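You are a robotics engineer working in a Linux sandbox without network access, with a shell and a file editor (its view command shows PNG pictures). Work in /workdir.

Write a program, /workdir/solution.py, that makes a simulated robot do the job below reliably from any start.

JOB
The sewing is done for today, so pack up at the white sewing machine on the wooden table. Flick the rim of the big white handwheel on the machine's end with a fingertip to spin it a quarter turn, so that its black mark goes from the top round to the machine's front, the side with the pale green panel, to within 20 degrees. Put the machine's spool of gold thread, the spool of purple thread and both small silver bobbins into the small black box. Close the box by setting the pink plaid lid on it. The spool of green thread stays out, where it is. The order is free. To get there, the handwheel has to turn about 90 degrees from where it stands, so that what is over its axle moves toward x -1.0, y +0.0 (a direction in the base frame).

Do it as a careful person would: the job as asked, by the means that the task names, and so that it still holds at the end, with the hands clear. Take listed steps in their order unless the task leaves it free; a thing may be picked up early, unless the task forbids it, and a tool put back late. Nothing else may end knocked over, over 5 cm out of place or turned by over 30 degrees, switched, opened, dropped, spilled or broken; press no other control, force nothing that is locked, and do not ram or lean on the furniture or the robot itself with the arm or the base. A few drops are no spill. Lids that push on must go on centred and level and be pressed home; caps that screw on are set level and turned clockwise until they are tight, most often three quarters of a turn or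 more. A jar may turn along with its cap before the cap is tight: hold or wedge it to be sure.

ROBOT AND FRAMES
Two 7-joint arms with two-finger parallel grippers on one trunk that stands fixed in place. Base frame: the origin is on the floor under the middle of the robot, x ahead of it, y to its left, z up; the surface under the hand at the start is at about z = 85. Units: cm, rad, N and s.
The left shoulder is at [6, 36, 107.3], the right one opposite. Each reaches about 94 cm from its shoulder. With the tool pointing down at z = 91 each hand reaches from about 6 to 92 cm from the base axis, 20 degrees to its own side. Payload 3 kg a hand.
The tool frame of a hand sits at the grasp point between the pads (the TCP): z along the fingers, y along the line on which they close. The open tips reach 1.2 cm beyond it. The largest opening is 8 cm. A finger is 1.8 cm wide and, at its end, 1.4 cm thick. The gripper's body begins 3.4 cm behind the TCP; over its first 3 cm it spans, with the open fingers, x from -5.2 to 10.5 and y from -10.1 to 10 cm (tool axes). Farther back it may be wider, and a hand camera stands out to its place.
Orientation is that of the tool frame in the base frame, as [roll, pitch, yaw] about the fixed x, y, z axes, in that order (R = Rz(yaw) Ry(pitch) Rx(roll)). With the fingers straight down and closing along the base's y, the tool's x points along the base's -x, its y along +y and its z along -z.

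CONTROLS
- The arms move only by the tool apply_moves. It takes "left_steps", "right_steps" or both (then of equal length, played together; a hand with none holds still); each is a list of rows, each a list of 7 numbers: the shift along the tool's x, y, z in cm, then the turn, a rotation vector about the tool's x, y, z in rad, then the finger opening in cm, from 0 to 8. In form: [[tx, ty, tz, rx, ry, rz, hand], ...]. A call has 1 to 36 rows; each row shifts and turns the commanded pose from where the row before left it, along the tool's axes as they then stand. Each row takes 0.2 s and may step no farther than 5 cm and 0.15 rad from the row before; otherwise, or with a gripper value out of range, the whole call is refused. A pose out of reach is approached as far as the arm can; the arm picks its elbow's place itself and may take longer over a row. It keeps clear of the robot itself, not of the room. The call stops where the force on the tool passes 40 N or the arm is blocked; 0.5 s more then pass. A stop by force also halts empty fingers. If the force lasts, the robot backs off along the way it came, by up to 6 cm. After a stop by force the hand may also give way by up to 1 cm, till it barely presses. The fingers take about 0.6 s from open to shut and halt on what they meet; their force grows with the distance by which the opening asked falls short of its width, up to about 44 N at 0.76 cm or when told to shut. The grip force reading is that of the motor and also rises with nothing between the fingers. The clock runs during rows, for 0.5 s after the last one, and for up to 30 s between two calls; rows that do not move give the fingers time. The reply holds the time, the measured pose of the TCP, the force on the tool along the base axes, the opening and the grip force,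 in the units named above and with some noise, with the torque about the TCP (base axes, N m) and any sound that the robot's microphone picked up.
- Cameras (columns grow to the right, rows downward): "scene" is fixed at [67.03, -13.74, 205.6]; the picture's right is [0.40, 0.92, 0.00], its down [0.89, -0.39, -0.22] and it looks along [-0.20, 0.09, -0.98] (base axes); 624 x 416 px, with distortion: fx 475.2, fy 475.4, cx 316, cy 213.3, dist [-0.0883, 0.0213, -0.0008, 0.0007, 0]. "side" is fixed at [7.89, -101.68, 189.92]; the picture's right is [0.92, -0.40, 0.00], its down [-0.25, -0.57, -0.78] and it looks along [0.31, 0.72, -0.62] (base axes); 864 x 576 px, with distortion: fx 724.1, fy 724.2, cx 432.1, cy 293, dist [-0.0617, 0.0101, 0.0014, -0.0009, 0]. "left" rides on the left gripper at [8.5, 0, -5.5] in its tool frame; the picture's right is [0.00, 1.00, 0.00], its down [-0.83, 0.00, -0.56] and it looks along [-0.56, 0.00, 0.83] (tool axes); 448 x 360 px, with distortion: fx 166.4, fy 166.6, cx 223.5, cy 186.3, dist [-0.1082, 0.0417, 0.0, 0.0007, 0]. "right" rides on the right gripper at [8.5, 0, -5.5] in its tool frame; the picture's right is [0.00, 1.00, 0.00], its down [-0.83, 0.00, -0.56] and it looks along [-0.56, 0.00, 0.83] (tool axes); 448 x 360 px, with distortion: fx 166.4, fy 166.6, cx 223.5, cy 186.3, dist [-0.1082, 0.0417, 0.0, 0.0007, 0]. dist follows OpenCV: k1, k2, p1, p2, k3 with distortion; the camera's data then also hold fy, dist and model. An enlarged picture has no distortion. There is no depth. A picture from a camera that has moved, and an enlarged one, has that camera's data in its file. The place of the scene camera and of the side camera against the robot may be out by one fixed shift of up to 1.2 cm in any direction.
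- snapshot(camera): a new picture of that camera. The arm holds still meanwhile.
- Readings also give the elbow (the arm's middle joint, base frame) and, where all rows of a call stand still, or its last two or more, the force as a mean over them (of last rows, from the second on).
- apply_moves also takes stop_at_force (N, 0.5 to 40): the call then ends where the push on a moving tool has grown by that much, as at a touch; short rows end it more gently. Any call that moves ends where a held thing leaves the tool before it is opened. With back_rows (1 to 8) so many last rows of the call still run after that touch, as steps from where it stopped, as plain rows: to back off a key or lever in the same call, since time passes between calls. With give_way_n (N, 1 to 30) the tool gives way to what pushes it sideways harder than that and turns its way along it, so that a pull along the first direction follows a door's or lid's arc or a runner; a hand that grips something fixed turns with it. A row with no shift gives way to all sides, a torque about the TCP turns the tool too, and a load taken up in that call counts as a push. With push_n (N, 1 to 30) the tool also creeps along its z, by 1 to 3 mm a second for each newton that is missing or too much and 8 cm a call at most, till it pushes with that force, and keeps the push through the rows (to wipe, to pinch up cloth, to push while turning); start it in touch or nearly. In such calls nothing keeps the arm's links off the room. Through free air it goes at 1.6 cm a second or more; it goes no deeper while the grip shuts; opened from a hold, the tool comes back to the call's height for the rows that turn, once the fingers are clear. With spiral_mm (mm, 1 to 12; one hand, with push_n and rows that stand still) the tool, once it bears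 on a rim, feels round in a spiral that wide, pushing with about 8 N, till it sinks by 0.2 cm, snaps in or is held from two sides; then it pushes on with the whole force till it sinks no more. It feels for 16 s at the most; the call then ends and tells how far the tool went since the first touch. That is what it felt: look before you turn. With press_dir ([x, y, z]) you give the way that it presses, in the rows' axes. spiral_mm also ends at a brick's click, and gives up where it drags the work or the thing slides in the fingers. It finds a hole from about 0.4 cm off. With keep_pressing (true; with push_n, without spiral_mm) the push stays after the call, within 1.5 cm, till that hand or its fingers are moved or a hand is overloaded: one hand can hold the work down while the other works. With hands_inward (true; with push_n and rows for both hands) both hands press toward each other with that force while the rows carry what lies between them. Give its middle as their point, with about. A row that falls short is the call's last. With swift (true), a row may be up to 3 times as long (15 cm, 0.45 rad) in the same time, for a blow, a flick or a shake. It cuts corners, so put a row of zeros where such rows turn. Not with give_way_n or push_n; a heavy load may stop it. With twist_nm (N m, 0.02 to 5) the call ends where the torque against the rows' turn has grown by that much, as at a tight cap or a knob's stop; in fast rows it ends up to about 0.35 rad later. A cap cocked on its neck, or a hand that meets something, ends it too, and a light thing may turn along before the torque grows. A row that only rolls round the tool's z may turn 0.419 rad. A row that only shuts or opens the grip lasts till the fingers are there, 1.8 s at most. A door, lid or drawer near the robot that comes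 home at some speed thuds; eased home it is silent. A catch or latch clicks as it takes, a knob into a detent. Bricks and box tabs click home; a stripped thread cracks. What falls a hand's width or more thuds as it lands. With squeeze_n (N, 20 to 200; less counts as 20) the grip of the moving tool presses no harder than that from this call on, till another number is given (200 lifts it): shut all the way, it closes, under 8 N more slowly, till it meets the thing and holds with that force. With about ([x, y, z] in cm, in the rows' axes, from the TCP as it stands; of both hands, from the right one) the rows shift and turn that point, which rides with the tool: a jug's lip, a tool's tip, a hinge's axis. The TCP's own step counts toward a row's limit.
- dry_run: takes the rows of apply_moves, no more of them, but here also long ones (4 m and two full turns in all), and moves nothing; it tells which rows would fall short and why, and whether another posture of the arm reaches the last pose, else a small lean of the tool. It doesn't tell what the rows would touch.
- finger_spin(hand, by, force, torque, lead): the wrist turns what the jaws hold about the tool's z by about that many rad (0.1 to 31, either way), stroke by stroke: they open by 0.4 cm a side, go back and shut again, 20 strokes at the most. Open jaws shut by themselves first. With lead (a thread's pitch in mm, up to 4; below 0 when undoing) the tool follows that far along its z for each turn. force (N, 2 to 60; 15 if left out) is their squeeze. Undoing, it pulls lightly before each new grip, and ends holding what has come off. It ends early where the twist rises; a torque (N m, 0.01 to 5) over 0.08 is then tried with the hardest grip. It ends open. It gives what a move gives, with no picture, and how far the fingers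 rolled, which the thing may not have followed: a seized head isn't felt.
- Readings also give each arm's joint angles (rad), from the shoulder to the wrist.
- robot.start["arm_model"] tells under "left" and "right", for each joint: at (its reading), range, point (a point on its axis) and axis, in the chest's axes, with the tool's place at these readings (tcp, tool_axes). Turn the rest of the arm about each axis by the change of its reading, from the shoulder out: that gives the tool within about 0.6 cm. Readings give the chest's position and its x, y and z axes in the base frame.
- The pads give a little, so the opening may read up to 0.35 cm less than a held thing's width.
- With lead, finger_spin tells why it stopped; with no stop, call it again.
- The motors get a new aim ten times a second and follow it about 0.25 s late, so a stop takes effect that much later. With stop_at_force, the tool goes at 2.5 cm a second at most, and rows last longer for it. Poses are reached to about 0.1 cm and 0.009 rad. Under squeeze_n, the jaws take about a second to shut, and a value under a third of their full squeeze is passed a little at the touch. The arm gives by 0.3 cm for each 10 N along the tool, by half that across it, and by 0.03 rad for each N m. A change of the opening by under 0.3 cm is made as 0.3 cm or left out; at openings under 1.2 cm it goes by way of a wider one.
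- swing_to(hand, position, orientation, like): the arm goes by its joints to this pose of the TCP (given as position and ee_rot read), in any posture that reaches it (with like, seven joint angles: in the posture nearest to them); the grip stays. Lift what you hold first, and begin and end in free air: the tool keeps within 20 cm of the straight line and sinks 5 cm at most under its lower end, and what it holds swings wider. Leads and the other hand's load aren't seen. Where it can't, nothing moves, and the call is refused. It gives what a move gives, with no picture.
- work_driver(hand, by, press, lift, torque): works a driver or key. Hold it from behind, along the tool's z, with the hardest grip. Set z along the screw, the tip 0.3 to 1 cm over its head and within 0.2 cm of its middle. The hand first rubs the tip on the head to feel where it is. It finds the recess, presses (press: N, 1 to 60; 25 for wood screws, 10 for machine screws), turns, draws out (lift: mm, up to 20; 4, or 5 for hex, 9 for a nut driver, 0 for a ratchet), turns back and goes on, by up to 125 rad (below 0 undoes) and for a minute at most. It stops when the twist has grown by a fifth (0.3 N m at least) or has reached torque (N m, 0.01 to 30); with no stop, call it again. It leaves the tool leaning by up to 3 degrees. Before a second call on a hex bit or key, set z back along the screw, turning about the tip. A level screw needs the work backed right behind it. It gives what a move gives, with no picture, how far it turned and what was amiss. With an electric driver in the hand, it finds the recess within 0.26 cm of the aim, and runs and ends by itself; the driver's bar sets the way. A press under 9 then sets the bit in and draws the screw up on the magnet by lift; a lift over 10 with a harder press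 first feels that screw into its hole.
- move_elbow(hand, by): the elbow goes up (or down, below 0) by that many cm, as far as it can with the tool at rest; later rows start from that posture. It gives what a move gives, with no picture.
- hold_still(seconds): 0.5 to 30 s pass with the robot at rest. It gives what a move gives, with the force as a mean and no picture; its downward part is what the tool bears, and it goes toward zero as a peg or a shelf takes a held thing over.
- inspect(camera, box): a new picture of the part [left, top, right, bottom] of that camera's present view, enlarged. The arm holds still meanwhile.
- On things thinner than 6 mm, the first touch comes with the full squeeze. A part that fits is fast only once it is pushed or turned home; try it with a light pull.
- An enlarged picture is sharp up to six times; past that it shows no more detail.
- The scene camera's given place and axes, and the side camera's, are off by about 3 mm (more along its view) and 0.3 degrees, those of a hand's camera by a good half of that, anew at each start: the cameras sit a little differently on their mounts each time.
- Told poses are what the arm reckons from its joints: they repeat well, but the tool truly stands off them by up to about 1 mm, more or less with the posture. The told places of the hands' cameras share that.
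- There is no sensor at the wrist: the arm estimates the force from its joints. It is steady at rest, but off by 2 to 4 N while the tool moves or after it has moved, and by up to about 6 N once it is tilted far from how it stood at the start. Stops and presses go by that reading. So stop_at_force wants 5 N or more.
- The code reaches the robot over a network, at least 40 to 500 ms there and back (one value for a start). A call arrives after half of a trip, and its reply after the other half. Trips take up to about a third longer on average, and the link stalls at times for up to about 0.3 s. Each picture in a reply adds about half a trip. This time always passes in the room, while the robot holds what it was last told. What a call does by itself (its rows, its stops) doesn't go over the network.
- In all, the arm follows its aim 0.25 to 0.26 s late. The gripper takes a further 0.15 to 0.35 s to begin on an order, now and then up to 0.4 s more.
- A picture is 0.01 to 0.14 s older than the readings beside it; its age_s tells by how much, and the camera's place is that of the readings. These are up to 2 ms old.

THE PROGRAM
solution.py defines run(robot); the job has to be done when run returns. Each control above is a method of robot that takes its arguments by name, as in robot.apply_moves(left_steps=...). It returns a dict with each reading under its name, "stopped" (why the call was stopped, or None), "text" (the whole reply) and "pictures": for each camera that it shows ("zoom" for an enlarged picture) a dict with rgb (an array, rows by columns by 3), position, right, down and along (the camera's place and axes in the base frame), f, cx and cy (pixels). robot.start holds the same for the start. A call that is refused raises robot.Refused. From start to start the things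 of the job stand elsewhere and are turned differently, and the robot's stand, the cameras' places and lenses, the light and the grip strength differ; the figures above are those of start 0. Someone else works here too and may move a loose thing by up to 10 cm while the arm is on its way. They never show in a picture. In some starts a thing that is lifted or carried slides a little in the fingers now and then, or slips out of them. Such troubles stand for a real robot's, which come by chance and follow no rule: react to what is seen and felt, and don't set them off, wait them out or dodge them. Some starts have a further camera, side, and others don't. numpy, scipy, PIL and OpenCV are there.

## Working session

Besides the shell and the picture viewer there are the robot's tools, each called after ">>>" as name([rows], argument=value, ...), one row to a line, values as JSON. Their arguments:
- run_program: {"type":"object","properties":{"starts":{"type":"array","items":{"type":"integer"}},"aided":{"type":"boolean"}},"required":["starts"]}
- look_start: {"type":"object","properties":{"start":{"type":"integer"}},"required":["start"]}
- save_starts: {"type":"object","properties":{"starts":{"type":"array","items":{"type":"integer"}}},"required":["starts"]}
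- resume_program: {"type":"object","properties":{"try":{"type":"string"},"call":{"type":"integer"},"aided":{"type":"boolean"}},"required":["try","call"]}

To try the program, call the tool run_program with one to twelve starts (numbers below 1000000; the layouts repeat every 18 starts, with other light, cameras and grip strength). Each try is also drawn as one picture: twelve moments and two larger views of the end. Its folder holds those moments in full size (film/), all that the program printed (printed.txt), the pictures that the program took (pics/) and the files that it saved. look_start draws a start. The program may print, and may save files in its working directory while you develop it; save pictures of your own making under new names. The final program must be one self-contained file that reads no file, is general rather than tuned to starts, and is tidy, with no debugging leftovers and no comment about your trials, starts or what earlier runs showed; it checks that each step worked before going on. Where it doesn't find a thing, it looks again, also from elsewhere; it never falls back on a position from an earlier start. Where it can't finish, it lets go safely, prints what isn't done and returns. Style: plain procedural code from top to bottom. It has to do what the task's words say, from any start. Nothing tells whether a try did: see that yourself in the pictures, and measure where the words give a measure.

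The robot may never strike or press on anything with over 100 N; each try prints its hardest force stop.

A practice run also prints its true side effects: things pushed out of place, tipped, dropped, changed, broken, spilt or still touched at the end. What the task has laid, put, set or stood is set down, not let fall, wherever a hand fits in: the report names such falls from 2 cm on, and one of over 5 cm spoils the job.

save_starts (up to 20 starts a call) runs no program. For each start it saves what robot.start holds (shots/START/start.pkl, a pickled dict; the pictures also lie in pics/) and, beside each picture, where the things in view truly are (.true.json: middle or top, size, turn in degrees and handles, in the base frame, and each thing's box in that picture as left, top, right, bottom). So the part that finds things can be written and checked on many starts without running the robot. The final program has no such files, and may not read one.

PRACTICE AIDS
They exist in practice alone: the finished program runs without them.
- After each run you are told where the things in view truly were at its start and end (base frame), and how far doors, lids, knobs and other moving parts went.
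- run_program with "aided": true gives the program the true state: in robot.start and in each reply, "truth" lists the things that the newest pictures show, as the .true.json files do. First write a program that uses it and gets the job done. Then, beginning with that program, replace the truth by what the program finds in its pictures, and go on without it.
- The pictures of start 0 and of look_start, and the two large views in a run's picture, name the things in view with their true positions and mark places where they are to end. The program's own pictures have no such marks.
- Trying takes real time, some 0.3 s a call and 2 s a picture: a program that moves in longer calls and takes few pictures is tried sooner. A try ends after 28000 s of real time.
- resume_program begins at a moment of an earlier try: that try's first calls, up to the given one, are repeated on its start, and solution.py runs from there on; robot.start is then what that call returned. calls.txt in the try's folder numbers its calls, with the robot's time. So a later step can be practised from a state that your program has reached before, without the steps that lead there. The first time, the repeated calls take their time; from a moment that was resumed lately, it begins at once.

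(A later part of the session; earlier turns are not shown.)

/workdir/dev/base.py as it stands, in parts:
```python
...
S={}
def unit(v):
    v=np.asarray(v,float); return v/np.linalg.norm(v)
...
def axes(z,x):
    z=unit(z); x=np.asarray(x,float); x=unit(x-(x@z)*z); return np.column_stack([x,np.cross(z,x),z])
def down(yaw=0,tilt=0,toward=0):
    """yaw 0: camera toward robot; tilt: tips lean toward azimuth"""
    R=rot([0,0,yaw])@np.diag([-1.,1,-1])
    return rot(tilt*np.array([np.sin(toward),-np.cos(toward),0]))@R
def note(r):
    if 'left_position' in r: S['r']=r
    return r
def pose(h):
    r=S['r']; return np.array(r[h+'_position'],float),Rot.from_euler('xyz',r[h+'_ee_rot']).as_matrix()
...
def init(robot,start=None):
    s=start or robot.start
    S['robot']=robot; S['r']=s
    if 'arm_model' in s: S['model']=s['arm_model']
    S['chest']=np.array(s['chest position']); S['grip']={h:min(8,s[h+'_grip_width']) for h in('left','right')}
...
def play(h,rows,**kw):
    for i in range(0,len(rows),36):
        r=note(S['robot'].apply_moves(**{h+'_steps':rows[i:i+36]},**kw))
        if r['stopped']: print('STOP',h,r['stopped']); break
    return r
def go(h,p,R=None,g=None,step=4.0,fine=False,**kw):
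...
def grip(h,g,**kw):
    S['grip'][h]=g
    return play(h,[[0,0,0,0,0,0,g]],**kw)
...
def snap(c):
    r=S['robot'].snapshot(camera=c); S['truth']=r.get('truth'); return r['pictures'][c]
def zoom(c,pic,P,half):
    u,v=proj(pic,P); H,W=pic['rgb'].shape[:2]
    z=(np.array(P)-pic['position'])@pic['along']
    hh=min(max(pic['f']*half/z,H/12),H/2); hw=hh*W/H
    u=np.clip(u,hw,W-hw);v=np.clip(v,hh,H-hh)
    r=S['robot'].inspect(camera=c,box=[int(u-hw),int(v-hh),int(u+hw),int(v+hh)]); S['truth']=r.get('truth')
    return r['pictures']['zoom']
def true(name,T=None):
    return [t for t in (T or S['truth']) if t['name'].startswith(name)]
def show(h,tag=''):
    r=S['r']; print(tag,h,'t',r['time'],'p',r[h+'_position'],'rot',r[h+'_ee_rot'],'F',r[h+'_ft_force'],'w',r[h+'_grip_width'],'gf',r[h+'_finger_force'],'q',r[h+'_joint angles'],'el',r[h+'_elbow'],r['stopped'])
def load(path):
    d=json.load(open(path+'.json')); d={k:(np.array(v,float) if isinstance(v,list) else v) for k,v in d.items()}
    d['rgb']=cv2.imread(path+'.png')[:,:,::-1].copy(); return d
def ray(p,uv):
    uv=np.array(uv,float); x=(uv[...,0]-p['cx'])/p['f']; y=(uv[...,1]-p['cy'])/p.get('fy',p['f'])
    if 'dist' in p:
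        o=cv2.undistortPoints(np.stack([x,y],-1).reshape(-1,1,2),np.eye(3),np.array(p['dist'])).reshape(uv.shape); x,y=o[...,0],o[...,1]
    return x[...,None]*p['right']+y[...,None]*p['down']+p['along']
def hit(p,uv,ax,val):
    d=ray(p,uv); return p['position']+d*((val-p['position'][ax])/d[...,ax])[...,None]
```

View /workdir/v/a.png

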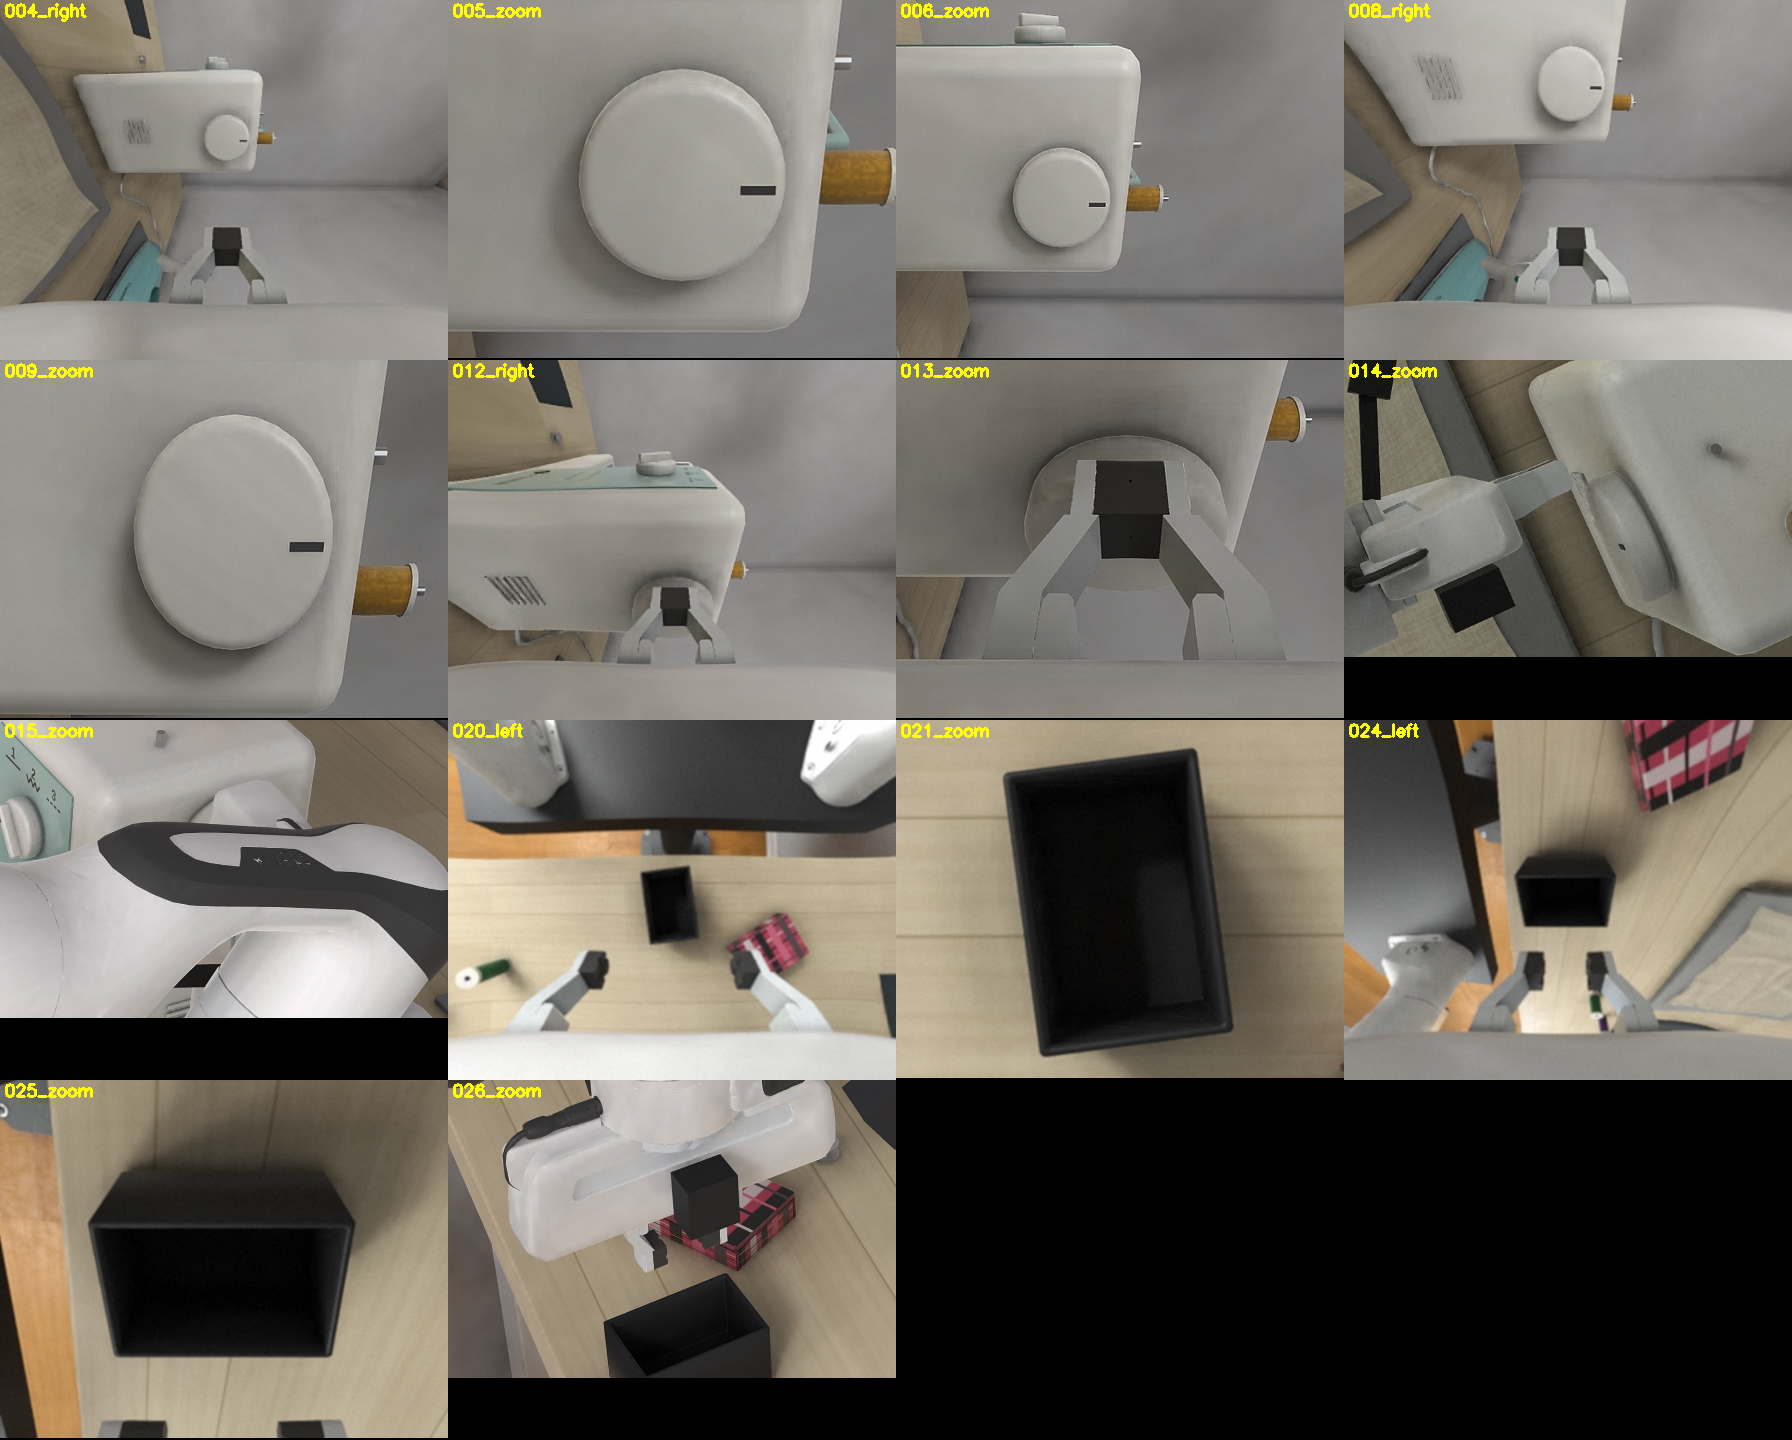

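```bash
cd /workdir; cat > dev/t2.py <<'E'
exec(open('dev/base.py').read())
np.set_printoptions(precision=2,suppress=True)
d='runs/003_start0/pics/'
def tri(ps,uvs):
    A=np.zeros((3,3));b=np.zeros(3)
    for p,uv in zip(ps,uvs):
        r=unit(ray(p,uv)); M=np.eye(3)-np.outer(r,r); A+=M;b+=M@p['position']
    return np.linalg.solve(A,b)
ps=[load(d+n) for n in('005_zoom','009_zoom')]
ends=[]
for p in ps:
    g=p['rgb'].max(2); m=(g<75).astype(np.uint8); n,l,st,c=cv2.connectedComponentsWithStats(m)
    k=max([i for i in range(1,n) if 250<c[i][0]<340 and 150<c[i][1]<220],key=lambda i:st[i,4]); print(st[k],c[k],p['position'],p['f'])
    ends.append([c[k],[st[k,0]-.5,c[k][1]],[st[k,0]+st[k,2]-.5,c[k][1]]])
for j in range(3): print(tri(ps,[e[j] for e in ends]))
for uv in [(132,178),(337,178),(236,69),(236,280)]: print([hit(ps[0],uv,1,y) for y in(0.8,1.5)])
for uv in [(134,172),(333,172),(235,54),(235,289)]: print([hit(ps[1],uv,1,y) for y in(0.8,1.5)])
p=load(d+'006_zoom')
print('machine',[hit(p,uv,1,3.2) for uv in[(100,48),(243,90),(100,270),(225,240)]])
print('gold',[hit(p,uv,1,10) for uv in[(266,198),(273,198)]])
p=load(d+'013_zoom'); print(p['position'])
print('finger',[hit(p,uv,0,74.43-0.9)-[74.43,-1.07,109.06] for uv in[(181,101),(288,101),(176,156),(295,156),(104,232),(368,232),(90,298),(390,298)]])
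p=load(d+'021_zoom')
print('box',[hit(p,uv,2,90.2) for uv in[(107,54),(300,28),(337,311),(145,336)]],p['f'],p['position'])
g=p['rgb'].astype(float).mean(2); print(g[180,115:150].round(),g[180,290:330].round())
E
python3 dev/t2.py
```

```text
[293 186  35   9 308] [309.61 189.98] [ 70.35 -23.8  108.92] 745.2
[290 182  34  10 336] [306.3  186.47] [ 77.95 -18.32 108.88] 471.2
[ 78.91   1.35 111.83]
[ 78.91   1.36 111.24]
[ 78.91   1.34 112.44]
[array([ 78.3 ,   0.8 , 105.81]), array([ 78.53,   1.5 , 105.72])]
[array([ 78.32,   0.8 , 112.64]), array([ 78.54,   1.5 , 112.74])]
[array([ 74.93,   0.8 , 109.25]), array([ 75.06,   1.5 , 109.26])]
[array([ 82.03,   0.8 , 109.31]), array([ 82.36,   1.5 , 109.32])]
[array([ 78.47,   0.8 , 105.85]), array([ 78.49,   1.5 , 105.73])]
[array([ 78.46,   0.8 , 112.63]), array([ 78.48,   1.5 , 112.77])]
[array([ 75.44,   0.8 , 109.25]), array([ 75.35,   1.5 , 109.26])]
[array([ 82.27,   0.8 , 109.35]), array([ 82.43,   1.5 , 109.36])]
machine [array([ 69.55,   3.2 , 105.1 ]), array([ 71.84,   3.2 , 114.32]), array([ 85.37,   3.2 , 103.54]), array([ 82.54,   3.2 , 114.23])]
gold [array([ 81.21,  10.  , 119.08]), array([ 81.22,  10.  , 119.76])]
[ 65.8   -6.58 108.96]
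finger [array([-0.9 ,  1.37, -1.18]), array([-0.9 ,  1.36,  1.49]), array([-0.9 , -0.18, -1.15]), array([-0.9 , -0.19,  1.44]), array([-0.9 , -1.77, -2.33]), array([-0.9 , -1.79,  2.56]), array([-0.9 , -2.81, -2.3 ]), array([-0.9 , -2.83,  2.61])]
box [array([31.66, -7.03, 90.2 ]), array([30.9 , -1.23, 90.2 ]), array([39.41, -0.14, 90.2 ]), array([40.15, -5.92, 90.2 ])] 642.5 [ 35.52  -3.41 109.53]
[140. 140. 136. 137. 135. 137. 134. 118.  87.  60.  55.  55.  50.  41.
  36.  32.  30.  28.  26.  25.  23.  18.  19.  20.  17.  15.  15.  16.
  17.  14.  13.  14.  13.   9.   8.] [28. 28. 27. 25. 19. 16. 16. 16. 19. 22. 22. 24. 25. 28. 29. 31. 32. 33.
 32. 37. 45. 45. 47. 50. 51. 49. 42. 35. 34. 37. 49. 67. 72. 68. 66. 69.
 71. 71. 72. 71.]
```

```bash
cd /workdir; cat > dev/e2.py <<'E'
def run(robot):
    init(robot); T=robot.start['truth']; D=np.radians
    W=np.array(true('handwheel',T)[0]['centre'])
    go('right',[55,-30,125],axes([0,1,-0.7],[-1,0,0]),g=0)
    R=axes([0,1,0],[-1,0,0])
    go('right',W+[-6,-10,0],R,fine=True)
    snap('right')
    def ang(): return true('handwheel',S['r']['truth'])[0]['now']
    # feel the machine's end and the wheel's face and rim
    go('right',W+[-6,-2,0],R,fine=True); show('right','pre')
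    go('right',W+[-6,2,0],R,step=0.2,stop_at_force=5); show('right','end face')
    go('right',W+[-6,-3,0],R); go('right',W+[0,-3,0],R,fine=True); show('right','pre')
    go('right',W+[0,0,0],R,step=0.2,stop_at_force=5); show('right','wheel face')
    go('right',W+[0,-3,0],R);go('right',W+[-6,-3,0],R); go('right',W+[-5.2,-0.9,0],R,fine=True); show('right','pre')
    go('right',W+[-3,-0.9,0],R,step=0.1,stop_at_force=5); show('right','rim'); print(ang())
    for depth,v,n in [(0.1,0.5,14),(0.1,2,4),(0.1,4,2),(0.2,2,4),(0.2,4,2),(0.1,8,1),(0.2,8,1)]:
        go('right',W+[-6,-0.9,0],R); go('right',W+[-6,-0.9,4],R)
        go('right',W+[-4.4+depth,-0.9,4],R,fine=True); a0=ang(); show('right','pre')
        r=play('right',[[0,-v,0,0,0,0,0]]*n,swift=v>5); a1=ang(); show('right','post')
        note(robot.hold_still(seconds=2)); print('FLICK',depth,v,'->',a1-a0,ang()-a0)
        go('right',W+[-6,-0.9,-4],R)
    go('right',W+[-6,-10,0],R)
E
cat dev/base.py dev/e2.py > solution.py
```

```text
(no output)
```

>>> run_program(starts=[0], aided=true)

```text
start 0: the program ran to its end; ended at 98 s after 65 calls; force stops 0; side effects: none; picture: runs/004_start0/film.png
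truly, at the start (base frame, cm): handwheel middle [79.0, 1.9, 109.0], turned to -0.0 degrees (shut 0.0, open 360.0); bobbin middle [65.6, 31.3, 85.6], turned 40.0 degrees; black pin box middle [35.5, -3.4, 87.6], turned 7.0 degrees; bobbin middle [51.9, 14.0, 85.6], turned 64.0 degrees; gold topstitching thread middle [81.5, 10.0, 116.6], turned -90.0 degrees; thread spool middle [49.5, -40.4, 87.1], turned 118.0 degrees; plaid box lid middle [42.1, 10.9, 86.2], turned 122.0 degrees
truly, at the end (base frame, cm): handwheel middle [79.0, 1.9, 109.0], turned to 469.2 degrees (shut 0.0, open 360.0); bobbin middle [65.6, 31.3, 85.6], turned 40.0 degrees; black pin box middle [35.5, -3.4, 87.6], turned 7.0 degrees; bobbin middle [51.9, 14.0, 85.6], turned 64.0 degrees; gold topstitching thread middle [81.5, 10.0, 116.6], turned -90.0 degrees; thread spool middle [49.5, -40.4, 87.1], turned 118.0 degrees; plaid box lid middle [42.1, 10.9, 86.2], turned 122.0 degrees; stitch dial middle [68.6, 11.7, 107.2], turned to -40.0 degrees (shut -40.0, open 40.0); linen square middle [75.3, -17.3, 86.7], its own corners [[60.5, -2.8, 86.7], [60.1, -29.0, 87.4], [88.4, -30.5, 86.7], [89.1, -4.4, 87.1]], 100% lying open; felt pressing board middle [75.0, -17.0, 85.8], turned -90.0 degrees; sewing machine power key middle [69.4, 14.5, 92.5], slid to -0.0 (shut 0.0, open 0.2); sewing machine middle [77.9, 22.4, 102.2], turned -90.0 degrees; presser foot lever middle [72.0, 29.9, 103.2], turned to 0.0 degrees (shut 0.0, open 45.0); iron heat dial middle [110.0, -9.5, 93.5], turned to 0.0 degrees (shut 0.0, open 270.0); thread spool middle [45.0, -30.0, 87.1], turned -90.0 degrees; iron middle [110.0, -8.0, 93.2], turned -90.0 degrees
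truly, parts that move: handwheel turns from 0 (shut) to 360 (open) degrees: -0 at the start, -0 to 469.2 on the way, 469.2 at the end; stitch dial turns from -40 (shut) to 40 (open) degrees: -40 at the start, -40 to -40 on the way, -40 at the end; sewing machine power key slides from 0 (shut) to 2 (open) mm: -0 at the start, -0 to -0 on the way, -0 at the end; presser foot lever turns from 0 (shut) to 45 (open) degrees: 0 at the start, 0 to 0 on the way, 0 at the end; iron heat dial turns from 0 (shut) to 270 (open) degrees: 0 at the start, 0 to 0 on the way, 0 at the end; presser foot slides from 0 (shut) to 10 (open) mm: 0 at the start, 0 to 0 on the way, 0 at the end
1.05, 112.93] rot [1.567, 0.003, 3.14] F [1.0, -1.3, -4.8] w 0.0 gf 34.7 q [0.356, 0.637, -0.133, 1.426, 1.761, 1.388, -0.501] el [30.2, -28.21, 127.79] None
post right t 43.0 p [74.77, 1.07, 104.95] rot [1.565, 0.003, 3.14] F [0.6, -1.2, -3.4] w 0.0 gf 34.3 q [0.36, 0.747, -0.14, 1.435, 1.799, 1.417, -0.616] el [32.11, -27.4, 124.89] None
FLICK 0.1 2 -> 75.50000000000001 75.50000000000001
pre right t 51.6 p [74.71, 0.95, 113.01] rot [1.569, 0.002, 3.136] F [-0.1, -1.5, -3.8] w 0.0 gf 34.1 q [0.353, 0.634, -0.127, 1.431, 1.759, 1.384, -0.499] el [30.1, -28.31, 127.92] None
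post right t 52.8 p [74.72, 0.96, 105.14] rot [1.565, 0.003, 3.138] F [0.3, -1.9, -4.1] w 0.0 gf 34.2 q [0.358, 0.74, -0.14, 1.442, 1.801, 1.415, -0.618] el [32.0, -27.5, 125.09] None
FLICK 0.1 4 -> 55.39999999999998 55.39999999999998
pre right t 61.1 p [74.89, 0.96, 112.93] rot [1.572, 0.005, 3.136] F [-0.2, -1.6, -4.4] w 0.0 gf 34.0 q [0.353, 0.639, -0.127, 1.422, 1.756, 1.381, -0.501] el [30.21, -28.2, 127.8] None
post right t 62.8 p [74.87, 0.94, 105.01] rot [1.567, 0.002, 3.14] F [0.5, -2.2, -5.2] w 0.0 gf 34.1 q [0.356, 0.747, -0.14, 1.433, 1.796, 1.415, -0.613] el [32.09, -27.5, 124.89] None
FLICK 0.2 2 -> 82.80000000000001 82.80000000000001
pre right t 71.2 p [74.83, 1.02, 113.01] rot [1.569, 0.0, 3.14] F [-1.2, -1.6, -4.0] w 0.0 gf 33.9 q [0.351, 0.639, -0.126, 1.422, 1.758, 1.384, -0.496] el [30.19, -28.22, 127.81] None
post right t 72.6 p [74.75, 0.98, 105.07] rot [1.567, 0.002, 3.14] F [1.1, -1.9, -4.3] w 0.0 gf 34.5 q [0.358, 0.742, -0.14, 1.44, 1.798, 1.415, -0.613] el [32.01, -27.49, 125.1] None
FLICK 0.2 4 -> 62.30000000000001 62.30000000000001
pre right t 81.1 p [74.77, 1.02, 112.96] rot [1.567, 0.0, 3.138] F [1.0, -1.9, -2.2] w 0.0 gf 33.6 q [0.351, 0.637, -0.126, 1.426, 1.759, 1.384, -0.497] el [30.21, -28.2, 127.79] None
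post right t 82.3 p [74.73, 1.05, 105.0] rot [1.565, 0.0, 3.138] F [0.3, -1.2, -5.1] w 0.0 gf 33.6 q [0.358, 0.744, -0.138, 1.44, 1.799, 1.414, -0.614] el [32.11, -27.49, 124.98] None
FLICK 0.1 8 -> 61.80000000000001 61.80000000000001
pre right t 90.8 p [74.76, 0.94, 112.96] rot [1.566, -0.002, 3.138] F [0.4, -1.9, -4.0] w 0.0 gf 33.7 q [0.349, 0.635, -0.124, 1.429, 1.761, 1.386, -0.497] el [30.19, -28.3, 127.9] None
post right t 92.1 p [74.81, 1.0, 105.02] rot [1.565, 0.004, 3.14] F [0.7, -2.3, -3.3] w 0.0 gf 33.9 q [0.354, 0.745, -0.136, 1.436, 1.798, 1.415, -0.616] el [32.1, -27.49, 124.99] None
FLICK 0.2 8 -> 58.599999999999966 58.599999999999966
```

```bash
cd /workdir; cut -c1-120 runs/004_start0/printed.txt
```

```text
pre right t 8.0 p [72.98, -0.12, 109.02] rot [1.569, -0.002, -3.137] F [0.7, -2.9, -3.3] w 0.0 gf 33.7 q [0.408, 0.632, 
STOP right stopped in row 13 (right hand): the force on the tool changed by as much as was asked; the commanded pose now
end face right t 11.4 p [72.98, 1.8, 109.0] rot [1.569, -0.002, -3.139] F [0.2, -1.9, -3.6] w 0.0 gf 34.2 q [0.424, 0.64
pre right t 15.1 p [79.04, -1.19, 109.04] rot [1.564, 0.002, 3.137] F [0.9, -1.7, -3.9] w 0.0 gf 33.4 q [0.335, 0.824, -
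STOP right stopped in row 6 (right hand): the force on the tool changed by as much as was asked; the commanded pose now 
wheel face right t 17.3 p [79.05, -0.29, 109.05] rot [1.566, 0.0, 3.136] F [0.1, -2.8, -3.3] w 0.0 gf 34.1 q [0.342, 0.8
pre right t 21.7 p [73.74, 1.03, 109.04] rot [1.573, -0.003, -3.138] F [-0.5, -1.6, -4.2] w 0.0 gf 34.0 q [0.379, 0.656,
STOP right stopped in row 11 (right hand): the force on the tool changed by as much as was asked; the commanded pose now
rim right t 24.7 p [74.47, 1.14, 109.09] rot [1.574, -0.003, 3.136] F [1.1, -2.3, -3.9] w 0.0 gf 33.8 q [0.375, 0.675, -
0.0
pre right t 29.1 p [74.77, 1.02, 112.97] rot [1.566, -0.002, 3.136] F [0.3, -1.8, -2.8] w 0.0 gf 33.5 q [0.363, 0.637, -
post right t 32.8 p [74.81, 0.96, 105.95] rot [1.567, 0.007, 3.14] F [2.0, -1.1, -3.4] w 0.0 gf 34.0 q [0.34, 0.73, -0.1
FLICK 0.1 0.5 -> 72.8 72.8
pre right t 41.4 p [74.74, 1.05, 112.93] rot [1.567, 0.003, 3.14] F [1.0, -1.3, -4.8] w 0.0 gf 34.7 q [0.356, 0.637, -0.
post right t 43.0 p [74.77, 1.07, 104.95] rot [1.565, 0.003, 3.14] F [0.6, -1.2, -3.4] w 0.0 gf 34.3 q [0.36, 0.747, -0.
FLICK 0.1 2 -> 75.50000000000001 75.50000000000001
pre right t 51.6 p [74.71, 0.95, 113.01] rot [1.569, 0.002, 3.136] F [-0.1, -1.5, -3.8] w 0.0 gf 34.1 q [0.353, 0.634, -
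post right t 52.8 p [74.72, 0.96, 105.14] rot [1.565, 0.003, 3.138] F [0.3, -1.9, -4.1] w 0.0 gf 34.2 q [0.358, 0.74, -0
FLICK 0.1 4 -> 55.39999999999998 55.39999999999998
pre right t 61.1 p [74.89, 0.96, 112.93] rot [1.572, 0.005, 3.136] F [-0.2, -1.6, -4.4] w 0.0 gf 34.0 q [0.353, 0.639, -
post right t 62.8 p [74.87, 0.94, 105.01] rot [1.567, 0.002, 3.14] F [0.5, -2.2, -5.2] w 0.0 gf 34.1 q [0.356, 0.747, -0
FLICK 0.2 2 -> 82.80000000000001 82.80000000000001
pre right t 71.2 p [74.83, 1.02, 113.01] rot [1.569, 0.0, 3.14] F [-1.2, -1.6, -4.0] w 0.0 gf 33.9 q [0.351, 0.639, -0.1
post right t 72.6 p [74.75, 0.98, 105.07] rot [1.567, 0.002, 3.14] F [1.1, -1.9, -4.3] w 0.0 gf 34.5 q [0.358, 0.742, -0
FLICK 0.2 4 -> 62.30000000000001 62.30000000000001
pre right t 81.1 p [74.77, 1.02, 112.96] rot [1.567, 0.0, 3.138] F [1.0, -1.9, -2.2] w 0.0 gf 33.6 q [0.351, 0.637, -0.1
post right t 82.3 p [74.73, 1.05, 105.0] rot [1.565, 0.0, 3.138] F [0.3, -1.2, -5.1] w 0.0 gf 33.6 q [0.358, 0.744, -0.1
FLICK 0.1 8 -> 61.80000000000001 61.80000000000001
pre right t 90.8 p [74.76, 0.94, 112.96] rot [1.566, -0.002, 3.138] F [0.4, -1.9, -4.0] w 0.0 gf 33.7 q [0.349, 0.635, -
post right t 92.1 p [74.81, 1.0, 105.02] rot [1.565, 0.004, 3.14] F [0.7, -2.3, -3.3] w 0.0 gf 33.9 q [0.354, 0.745, -0.
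FLICK 0.2 8 -> 58.599999999999966 58.599999999999966
```

```bash
cd /workdir; cat > dev/e2.py <<'E'
def run(robot):
    init(robot); T=robot.start['truth']; D=np.radians
    W=np.array(true('handwheel',T)[0]['centre'])
    go('right',[55,-30,125],axes([0,1,-0.7],[-1,0,0]),g=0)
    R=axes([0,1,0],[-1,0,0])
    go('right',W+[-6,-10,0],R,fine=True)
    snap('right')
    def ang(): return true('handwheel',S['r']['truth'])[0]['now']
    for top,v,n in [(4,1,8),(4,4,2),(6,6,2),(6,12,1),(8,14.9,1)]:
      for depth in (0.0,0.15,0.3,0.45):
        go('right',W+[-6,-0.9,0],R); go('right',W+[-4.5+depth,-0.9,top],R) if False else go('right',W+[-6,-0.9,top],R)
        go('right',W+[-4.5+depth,-0.9,top],R,fine=True); a0=ang(); x=pose('right')[0][0]-W[0]+4.5
        r=play('right',[[0,-v,0,0,0,0,0]]*n,swift=v>5); a1=ang()
        print('FLICK v',v,'depth %.2f'%x,'-> %.1f'%(a1-a0),'end',(pose('right')[0]-W).round(2),r['stopped'], [k for k in r if 'sound' in k])
        go('right',W+[-6,-0.9,-4],R)
    go('right',W+[-6,-10,0],R)
E
cat dev/base.py dev/e2.py > solution.py
```

```text
(no output)
```

>>> run_program(starts=[0], aided=true)

```text
start 0: the program ran to its end; ended at 157 s after 123 calls; force stops 3, the hardest at 40 N; side effects: none; picture: runs/005_start0/film.png
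truly, at the start (base frame, cm): handwheel middle [79.0, 1.9, 109.0], turned to -0.0 degrees (shut 0.0, open 360.0); bobbin middle [65.6, 31.3, 85.6], turned 40.0 degrees; black pin box middle [35.5, -3.4, 87.6], turned 7.0 degrees; bobbin middle [51.9, 14.0, 85.6], turned 64.0 degrees; gold topstitching thread middle [81.5, 10.0, 116.6], turned -90.0 degrees; thread spool middle [49.5, -40.4, 87.1], turned 118.0 degrees; plaid box lid middle [42.1, 10.9, 86.2], turned 122.0 degrees
truly, at the end (base frame, cm): handwheel middle [79.1, 1.9, 109.0], turned to 905.4 degrees (shut 0.0, open 360.0); bobbin middle [65.6, 31.3, 85.6], turned 40.0 degrees; black pin box middle [35.5, -3.4, 87.6], turned 7.0 degrees; bobbin middle [51.9, 14.0, 85.6], turned 64.0 degrees; gold topstitching thread middle [81.5, 10.0, 116.6], turned -90.0 degrees; thread spool middle [49.5, -40.4, 87.1], turned 118.0 degrees; plaid box lid middle [42.1, 10.9, 86.2], turned 122.0 degrees; stitch dial middle [68.6, 11.7, 107.2], turned to -40.0 degrees (shut -40.0, open 40.0); linen square middle [75.3, -17.3, 86.7], its own corners [[60.5, -2.8, 86.7], [60.1, -29.0, 87.4], [88.4, -30.5, 86.7], [89.1, -4.4, 87.1]], 100% lying open; felt pressing board middle [75.0, -17.0, 85.8], turned -90.0 degrees; sewing machine power key middle [69.4, 14.5, 92.5], slid to -0.0 (shut 0.0, open 0.2); sewing machine middle [77.9, 22.4, 102.2], turned -90.0 degrees; presser foot lever middle [72.0, 29.9, 103.2], turned to 0.0 degrees (shut 0.0, open 45.0); iron heat dial middle [110.0, -9.5, 93.5], turned to 0.0 degrees (shut 0.0, open 270.0); thread spool middle [45.0, -30.0, 87.1], turned -90.0 degrees; iron middle [110.0, -8.0, 93.2], turned -90.0 degrees
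truly, parts that move: handwheel turns from 0 (shut) to 360 (open) degrees: -0 at the start, -0 to 905.4 on the way, 905.4 at the end; stitch dial turns from -40 (shut) to 40 (open) degrees: -40 at the start, -40 to -40 on the way, -40 at the end; sewing machine power key slides from 0 (shut) to 2 (open) mm: -0 at the start, -0 to -0 on the way, -0 at the end; presser foot lever turns from 0 (shut) to 45 (open) degrees: 0 at the start, 0 to 0 on the way, 0 at the end; iron heat dial turns from 0 (shut) to 270 (open) degrees: 0 at the start, 0 to 0 on the way, 0 at the end; presser foot slides from 0 (shut) to 10 (open) mm: 0 at the start, 0 to 0 on the way, 0 at the end
FLICK v 1 depth 0.01 -> 9.1 end [-4.51 -0.9  -4.04] None []
FLICK v 1 depth 0.14 -> 37.6 end [-4.34 -0.86 -4.04] None []
FLICK v 1 depth 0.26 -> 81.5 end [-4.24 -0.98 -4.05] None []
FLICK v 1 depth 0.51 -> 94.8 end [-4.03 -0.89 -4.  ] None []
FLICK v 4 depth 0.00 -> 0.0 end [-4.47 -0.94 -4.03] None []
FLICK v 4 depth 0.15 -> 27.8 end [-4.37 -0.81 -3.96] None []
FLICK v 4 depth 0.37 -> 71.0 end [-4.17 -0.89 -4.03] None []
FLICK v 4 depth 0.52 -> 90.8 end [-4.   -0.91 -4.11] None []
FLICK v 6 depth 0.02 -> 18.0 end [-4.5 -0.9 -6. ] None []
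STOP right stopped in row 2 (right hand): the force on the tool passed its limit at 40 N (the readings are from after the stop); the commanded pose is now the measured one
FLICK v 6 depth 0.15 -> 7.3 end [-4.47 -0.88  0.94] stopped in row 2 (right hand): the force on the tool passed its limit at 40 N (the readings are from after the stop); the commanded pose is now the measured one []
FLICK v 6 depth 0.36 -> 74.0 end [-4.09 -0.87 -6.07] None []
FLICK v 6 depth 0.47 -> 92.4 end [-4.03 -0.92 -6.04] None []
FLICK v 12 depth 0.03 -> 0.0 end [-4.53 -0.9  -5.5 ] None []
FLICK v 12 depth 0.21 -> 50.0 end [-4.29 -1.01 -6.04] None []
STOP right stopped in row 1 (right hand): the force on the tool passed its limit at 40 N (the readings are from after the stop); the commanded pose is now the measured one
FLICK v 12 depth 0.30 -> 24.2 end [-4.38 -0.84  0.09] stopped in row 1 (right hand): the force on the tool passed its limit at 40 N (the readings are from after the stop); the commanded pose is now the measured one []
FLICK v 12 depth 0.47 -> 83.0 end [-3.98 -0.89 -5.56] None []
FLICK v 14.9 depth 0.06 -> 0.0 end [-4.45 -0.95 -6.3 ] None []
FLICK v 14.9 depth 0.20 -> 44.7 end [-4.32 -0.85 -6.28] None []
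STOP right stopped in row 1 (right hand): the force on the tool passed its limit at 40 N (the readings are from after the stop); the commanded pose is now the measured one
FLICK v 14.9 depth 0.35 -> 17.9 end [-4.35 -0.77 -0.04] stopped in row 1 (right hand): the force on the tool passed its limit at 40 N (the readings are from after the stop); the commanded pose is now the measured one []
FLICK v 14.9 depth 0.40 -> 81.3 end [-3.98 -0.93 -6.25] None []
```

```bash
cd /workdir; cat > dev/e2.py <<'E'
def run(robot):
    init(robot); T=robot.start['truth']; D=np.radians
    W=np.array(true('handwheel',T)[0]['centre'])
    go('right',[55,-30,125],axes([0,1,-0.7],[-1,0,0]),g=8)
    R=axes([0,1,0],[-1,0,0])
    go('right',W+[-6,-10,5],R,fine=True)
    snap('right')
    def ang(): return true('handwheel',S['r']['truth'])[0]['now']
    C=W+[-4.45,-0.9,4.68]
    go('right',C+[-2,-5,0],R);go('right',C+[-1,0,0],R,fine=True)
    go('right',C+[1,0,0],R,step=0.1,stop_at_force=5); print('touch',(pose('right')[0]-C).round(2))
    for v,k in [(3,0.25),(4.5,0.25),(4.5,0.35),(6,0.3)]:
      for depth in (-0.3,-0.15,0.0,0.15,0.3):
        go('right',C+[-2,0,0],R); go('right',C+[-2,0,6],R)
        pts=[np.array([depth+k*min(abs(z),v),0,z]) for z in ([2*v,v,0,-v,-2*v] if v<4 else [v,0,-v])]
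        go('right',C+pts[0],R,fine=True); a0=ang(); x=(pose('right')[0]-C-pts[0])[0]+depth
        rows=[[*(R.T@(b-a)),0,0,0,8] for a,b in zip(pts,pts[1:])]
        r=play('right',rows,swift=True); a1=ang()
        print('FLICK v',v,'k',k,'depth %.2f'%x,'-> %.1f'%(a1-a0),'end',(pose('right')[0]-C).round(2),r['stopped'])
        go('right',[C[0]-2,C[1],pose('right')[0][2]],R)
    go('right',W+[-6,-10,0],R)
E
cat dev/base.py dev/e2.py > solution.py
```

```text
(no output)
```

>>> run_program(starts=[0], aided=true)

```text
start 0: the program ran to its end; ended at 169 s after 128 calls; force stops 4, the hardest at 40 N; side effects: none; picture: runs/006_start0/film.png
truly, at the start (base frame, cm): handwheel middle [79.0, 1.9, 109.0], turned to -0.0 degrees (shut 0.0, open 360.0); bobbin middle [65.6, 31.3, 85.6], turned 40.0 degrees; black pin box middle [35.5, -3.4, 87.6], turned 7.0 degrees; bobbin middle [51.9, 14.0, 85.6], turned 64.0 degrees; gold topstitching thread middle [81.5, 10.0, 116.6], turned -90.0 degrees; thread spool middle [49.5, -40.4, 87.1], turned 118.0 degrees; plaid box lid middle [42.1, 10.9, 86.2], turned 122.0 degrees
truly, at the end (base frame, cm): handwheel middle [79.0, 1.9, 109.0], turned to 1639.0 degrees (shut 0.0, open 360.0); bobbin middle [65.6, 31.3, 85.6], turned 40.0 degrees; black pin box middle [35.5, -3.4, 87.6], turned 7.0 degrees; bobbin middle [51.9, 14.0, 85.6], turned 64.0 degrees; gold topstitching thread middle [81.4, 10.0, 116.6], turned -90.0 degrees; thread spool middle [49.5, -40.4, 87.1], turned 118.0 degrees; plaid box lid middle [42.1, 10.9, 86.2], turned 122.0 degrees; stitch dial middle [68.6, 11.7, 107.2], turned to -40.0 degrees (shut -40.0, open 40.0); linen square middle [75.3, -17.3, 86.7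], its own corners [[60.5, -2.8, 86.7], [60.1, -29.0, 87.4], [88.4, -30.5, 86.7], [89.1, -4.4, 87.1]], 100% lying open; felt pressing board middle [75.0, -17.0, 85.8], turned -90.0 degrees; sewing machine power key middle [69.4, 14.5, 92.5], slid to -0.0 (shut 0.0, open 0.2); sewing machine middle [77.9, 22.4, 102.2], turned -90.0 degrees; presser foot lever middle [72.0, 29.9, 103.2], turned to 0.0 degrees (shut 0.0, open 45.0); iron heat dial middle [110.0, -9.5, 93.5], turned to 0.0 degrees (shut 0.0, open 270.0); thread spool middle [45.0, -30.0, 87.1], turned -90.0 degrees; iron middle [110.0, -8.0, 93.2], turned -90.0 degrees
truly, parts that move: handwheel turns from 0 (shut) to 360 (open) degrees: -0 at the start, -0.3 to 1639 on the way, 1639 at the end; stitch dial turns from -40 (shut) to 40 (open) degrees: -40 at the start, -40 to -40 on the way, -40 at the end; sewing machine power key slides from 0 (shut) to 2 (open) mm: -0 at the start, -0 to -0 on the way, -0 at the end; presser foot lever turns from 0 (shut) to 45 (open) degrees: 0 at the start, 0 to 0 on the way, 0 at the end; iron heat dial turns from 0 (shut) to 270 (open) degrees: 0 at the start, 0 to 0 on the way, 0 at the end; presser foot slides from 0 (shut) to 10 (open) mm: 0 at the start, 0 to 0 on the way, 0 at the end
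k 0.25 depth -0.01 -> 54.8 end [ 0.68  0.08 -6.14] None
FLICK v 3 k 0.25 depth 0.14 -> 87.3 end [ 0.82  0.02 -5.97] None
FLICK v 3 k 0.25 depth 0.28 -> 93.0 end [ 1.1   0.03 -5.87] None
FLICK v 4.5 k 0.25 depth -0.28 -> 24.3 end [ 0.84  0.02 -4.52] None
FLICK v 4.5 k 0.25 depth -0.16 -> 82.2 end [ 1.05 -0.03 -4.55] None
FLICK v 4.5 k 0.25 depth 0.08 -> 93.8 end [ 1.18  0.08 -4.49] None
FLICK v 4.5 k 0.25 depth 0.20 -> 91.3 end [ 1.34  0.1  -4.71] None
FLICK v 4.5 k 0.25 depth 0.31 -> 96.4 end [ 1.39 -0.01 -4.52] None
FLICK v 4.5 k 0.35 depth -0.36 -> 64.5 end [ 1.17  0.08 -4.3 ] None
FLICK v 4.5 k 0.35 depth -0.03 -> 98.4 end [ 1.53  0.   -4.73] None
FLICK v 4.5 k 0.35 depth -0.03 -> 101.4 end [ 1.48  0.04 -4.36] None
FLICK v 4.5 k 0.35 depth 0.22 -> 124.2 end [ 1.75  0.03 -4.61] None
FLICK v 4.5 k 0.35 depth 0.36 -> 127.6 end [ 1.89  0.06 -4.38] None
FLICK v 6 k 0.3 depth -0.23 -> 58.3 end [ 1.4  -0.08 -5.87] None
STOP right stopped in row 2 (right hand): the force on the tool passed its limit at 40 N (the readings are from after the stop); the commanded pose is now the measured one
FLICK v 6 k 0.3 depth -0.19 -> 44.8 end [ 0.06 -0.18 -0.35] stopped in row 2 (right hand): the force on the tool passed its limit at 40 N (the readings are from after the stop); the commanded pose is now the measured one
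STOP right stopped in row 2 (right hand): the force on the tool passed its limit at 40 N (the readings are from after the stop); the commanded pose is now the measured one
FLICK v 6 k 0.3 depth 0.07 -> 101.8 end [ 1.5  -0.04 -5.54] stopped in row 2 (right hand): the force on the tool passed its limit at 40 N (the readings are from after the stop); the commanded pose is now the measured one
STOP right stopped in row 2 (right hand): the force on the tool passed its limit at 40 N (the readings are from after the stop); the commanded pose is now the measured one
FLICK v 6 k 0.3 depth 0.21 -> 112.2 end [ 1.7   0.03 -5.53] stopped in row 2 (right hand): the force on the tool passed its limit at 40 N (the readings are from after the stop); the commanded pose is now the measured one
STOP right stopped in row 2 (right hand): the force on the tool passed its limit at 40 N (the readings are from after the stop); the commanded pose is now the measured one
FLICK v 6 k 0.3 depth 0.30 -> 54.6 end [ 0.12 -0.17  0.53] stopped in row 2 (right hand): the force on the tool passed its limit at 40 N (the readings are from after the stop); the commanded pose is now the measured one
```

```bash
cd /workdir; head -4 runs/006_start0/printed.txt; cat > dev/e3.py <<'E'
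def run(robot):
    init(robot); T=robot.start['truth']; D=np.radians; h='left'
    def th(n,i=0):
        t=true(n,S['r']['truth'])[i]; return np.array(t['centre']),t['yaw'],t['tilt']
    snap('side'); note(robot.hold_still(seconds=0.5))
    B,a,_=th('black'); u=np.array([np.cos(D(a)),np.sin(D(a)),0]); v=np.array([-u[1],u[0],0]); Z=np.array([0,0,1.]); B[2]=0
    R=down(D(a-90))
    go(h,B+Z*100,R,g=0)
    sg=1
    for d,dirn,amt in [(0.5,u,3.5),(1.2,u,3.5),(2.0,u,3),(3.0,u,2.5),(4.2,u,2.5),(0.8,v,2.6),(4.2,v,2.6)]:
        B,a,_=th('black'); B[2]=0
        go(h,B+Z*93,R,fine=True); go(h,B+Z*(90.2+1.2-d),R,fine=True)
        go(h,B+Z*(90.2+1.2-d)+sg*dirn*amt,R,step=0.3,fine=True)
        B1,a1,t1=th('black'); print('depth',d,'free travel %.2f'%((pose(h)[0]-B1)@dirn*sg),a1,t1,B1)
        go(h,pose(h)[0]-sg*dirn*0.5,R); go(h,pose(h)[0]*[1,1,0]+Z*93,R); sg=-sg
    P,_,_=th('bobbin',1); P[2]=0
    go(h,P+Z*96,down(0),g=4,fine=True); go(h,P+Z*86.4,down(0),fine=True); grip(h,0,squeeze_n=20); show(h,'bobbin')
    go(h,P+Z*96,down(0)); print(th('bobbin',1)); p=snap(h); zoom(h,p,pose(h)[0],2.5)
    B,a,_=th('black'); B[2]=0; R=down(D(a-90))
    go(h,B+Z*96,R,fine=True); go(h,B+Z*87.1,R,fine=True); print([t for t in S['r']['truth'] if t['name'] in('bobbin','black pin box')]); grip(h,2.4); show(h,'open')
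    go(h,B+Z*104,R); p=snap(h); zoom(h,p,B+Z*88,6);print([t for t in S['truth'] if t['name'] in('bobbin','black pin box')])
    snap('side'); note(robot.hold_still(seconds=0.5))
    L,al,_=th('plaid'); L[2]=0; RL=down(D(al-180))
    go(h,L+Z*96,RL,g=8,fine=True); go(h,L+Z*86.8,RL,fine=True); grip(h,0); show(h,'lid'); go(h,L+Z*98,RL); print(th('plaid'))
    p=snap(h); zoom(h,p,pose(h)[0],7)
    B,a,_=th('black'); B[2]=0; R=down(D(a))
    go(h,B+Z*104,R,fine=True); p=snap(h)
    go(h,B+Z*93,R,fine=True); p=snap(h);zoom(h,p,pose(h)[0]-Z*2,7); print(th('plaid'),th('black')); snap('side')
    go(h,B+Z*88.5,R,step=0.3,stop_at_force=8); show(h,'seat'); print(th('plaid'),th('black'))
    go(h,pose(h)[0]+Z*0.5,R,fine=True)
    for dirn in (u,v):
      for s in (1,-1):
        go(h,pose(h)[0]+dirn*s*0.8,R,step=0.2); print('rel %.2f'%((th('plaid')[0]-th('black')[0])@dirn))
    grip(h,8); go(h,B+Z*100,R); print(th('plaid'),th('black'))
E
cat dev/base.py dev/e3.py > solution.py
```

```text
STOP right stopped in row 12 (right hand): the force on the tool changed by as much as was asked; the commanded pose now lies on the row's line, as far along as the tool got
touch [-0.06  0.01 -0.06]
FLICK v 3 k 0.25 depth -0.18 -> 55.3 end [ 0.53  0.01 -6.02] None
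FLICK v 3 k 0.25 depth -0.06 -> 71.8 end [ 0.72 -0.11 -5.83] None
```

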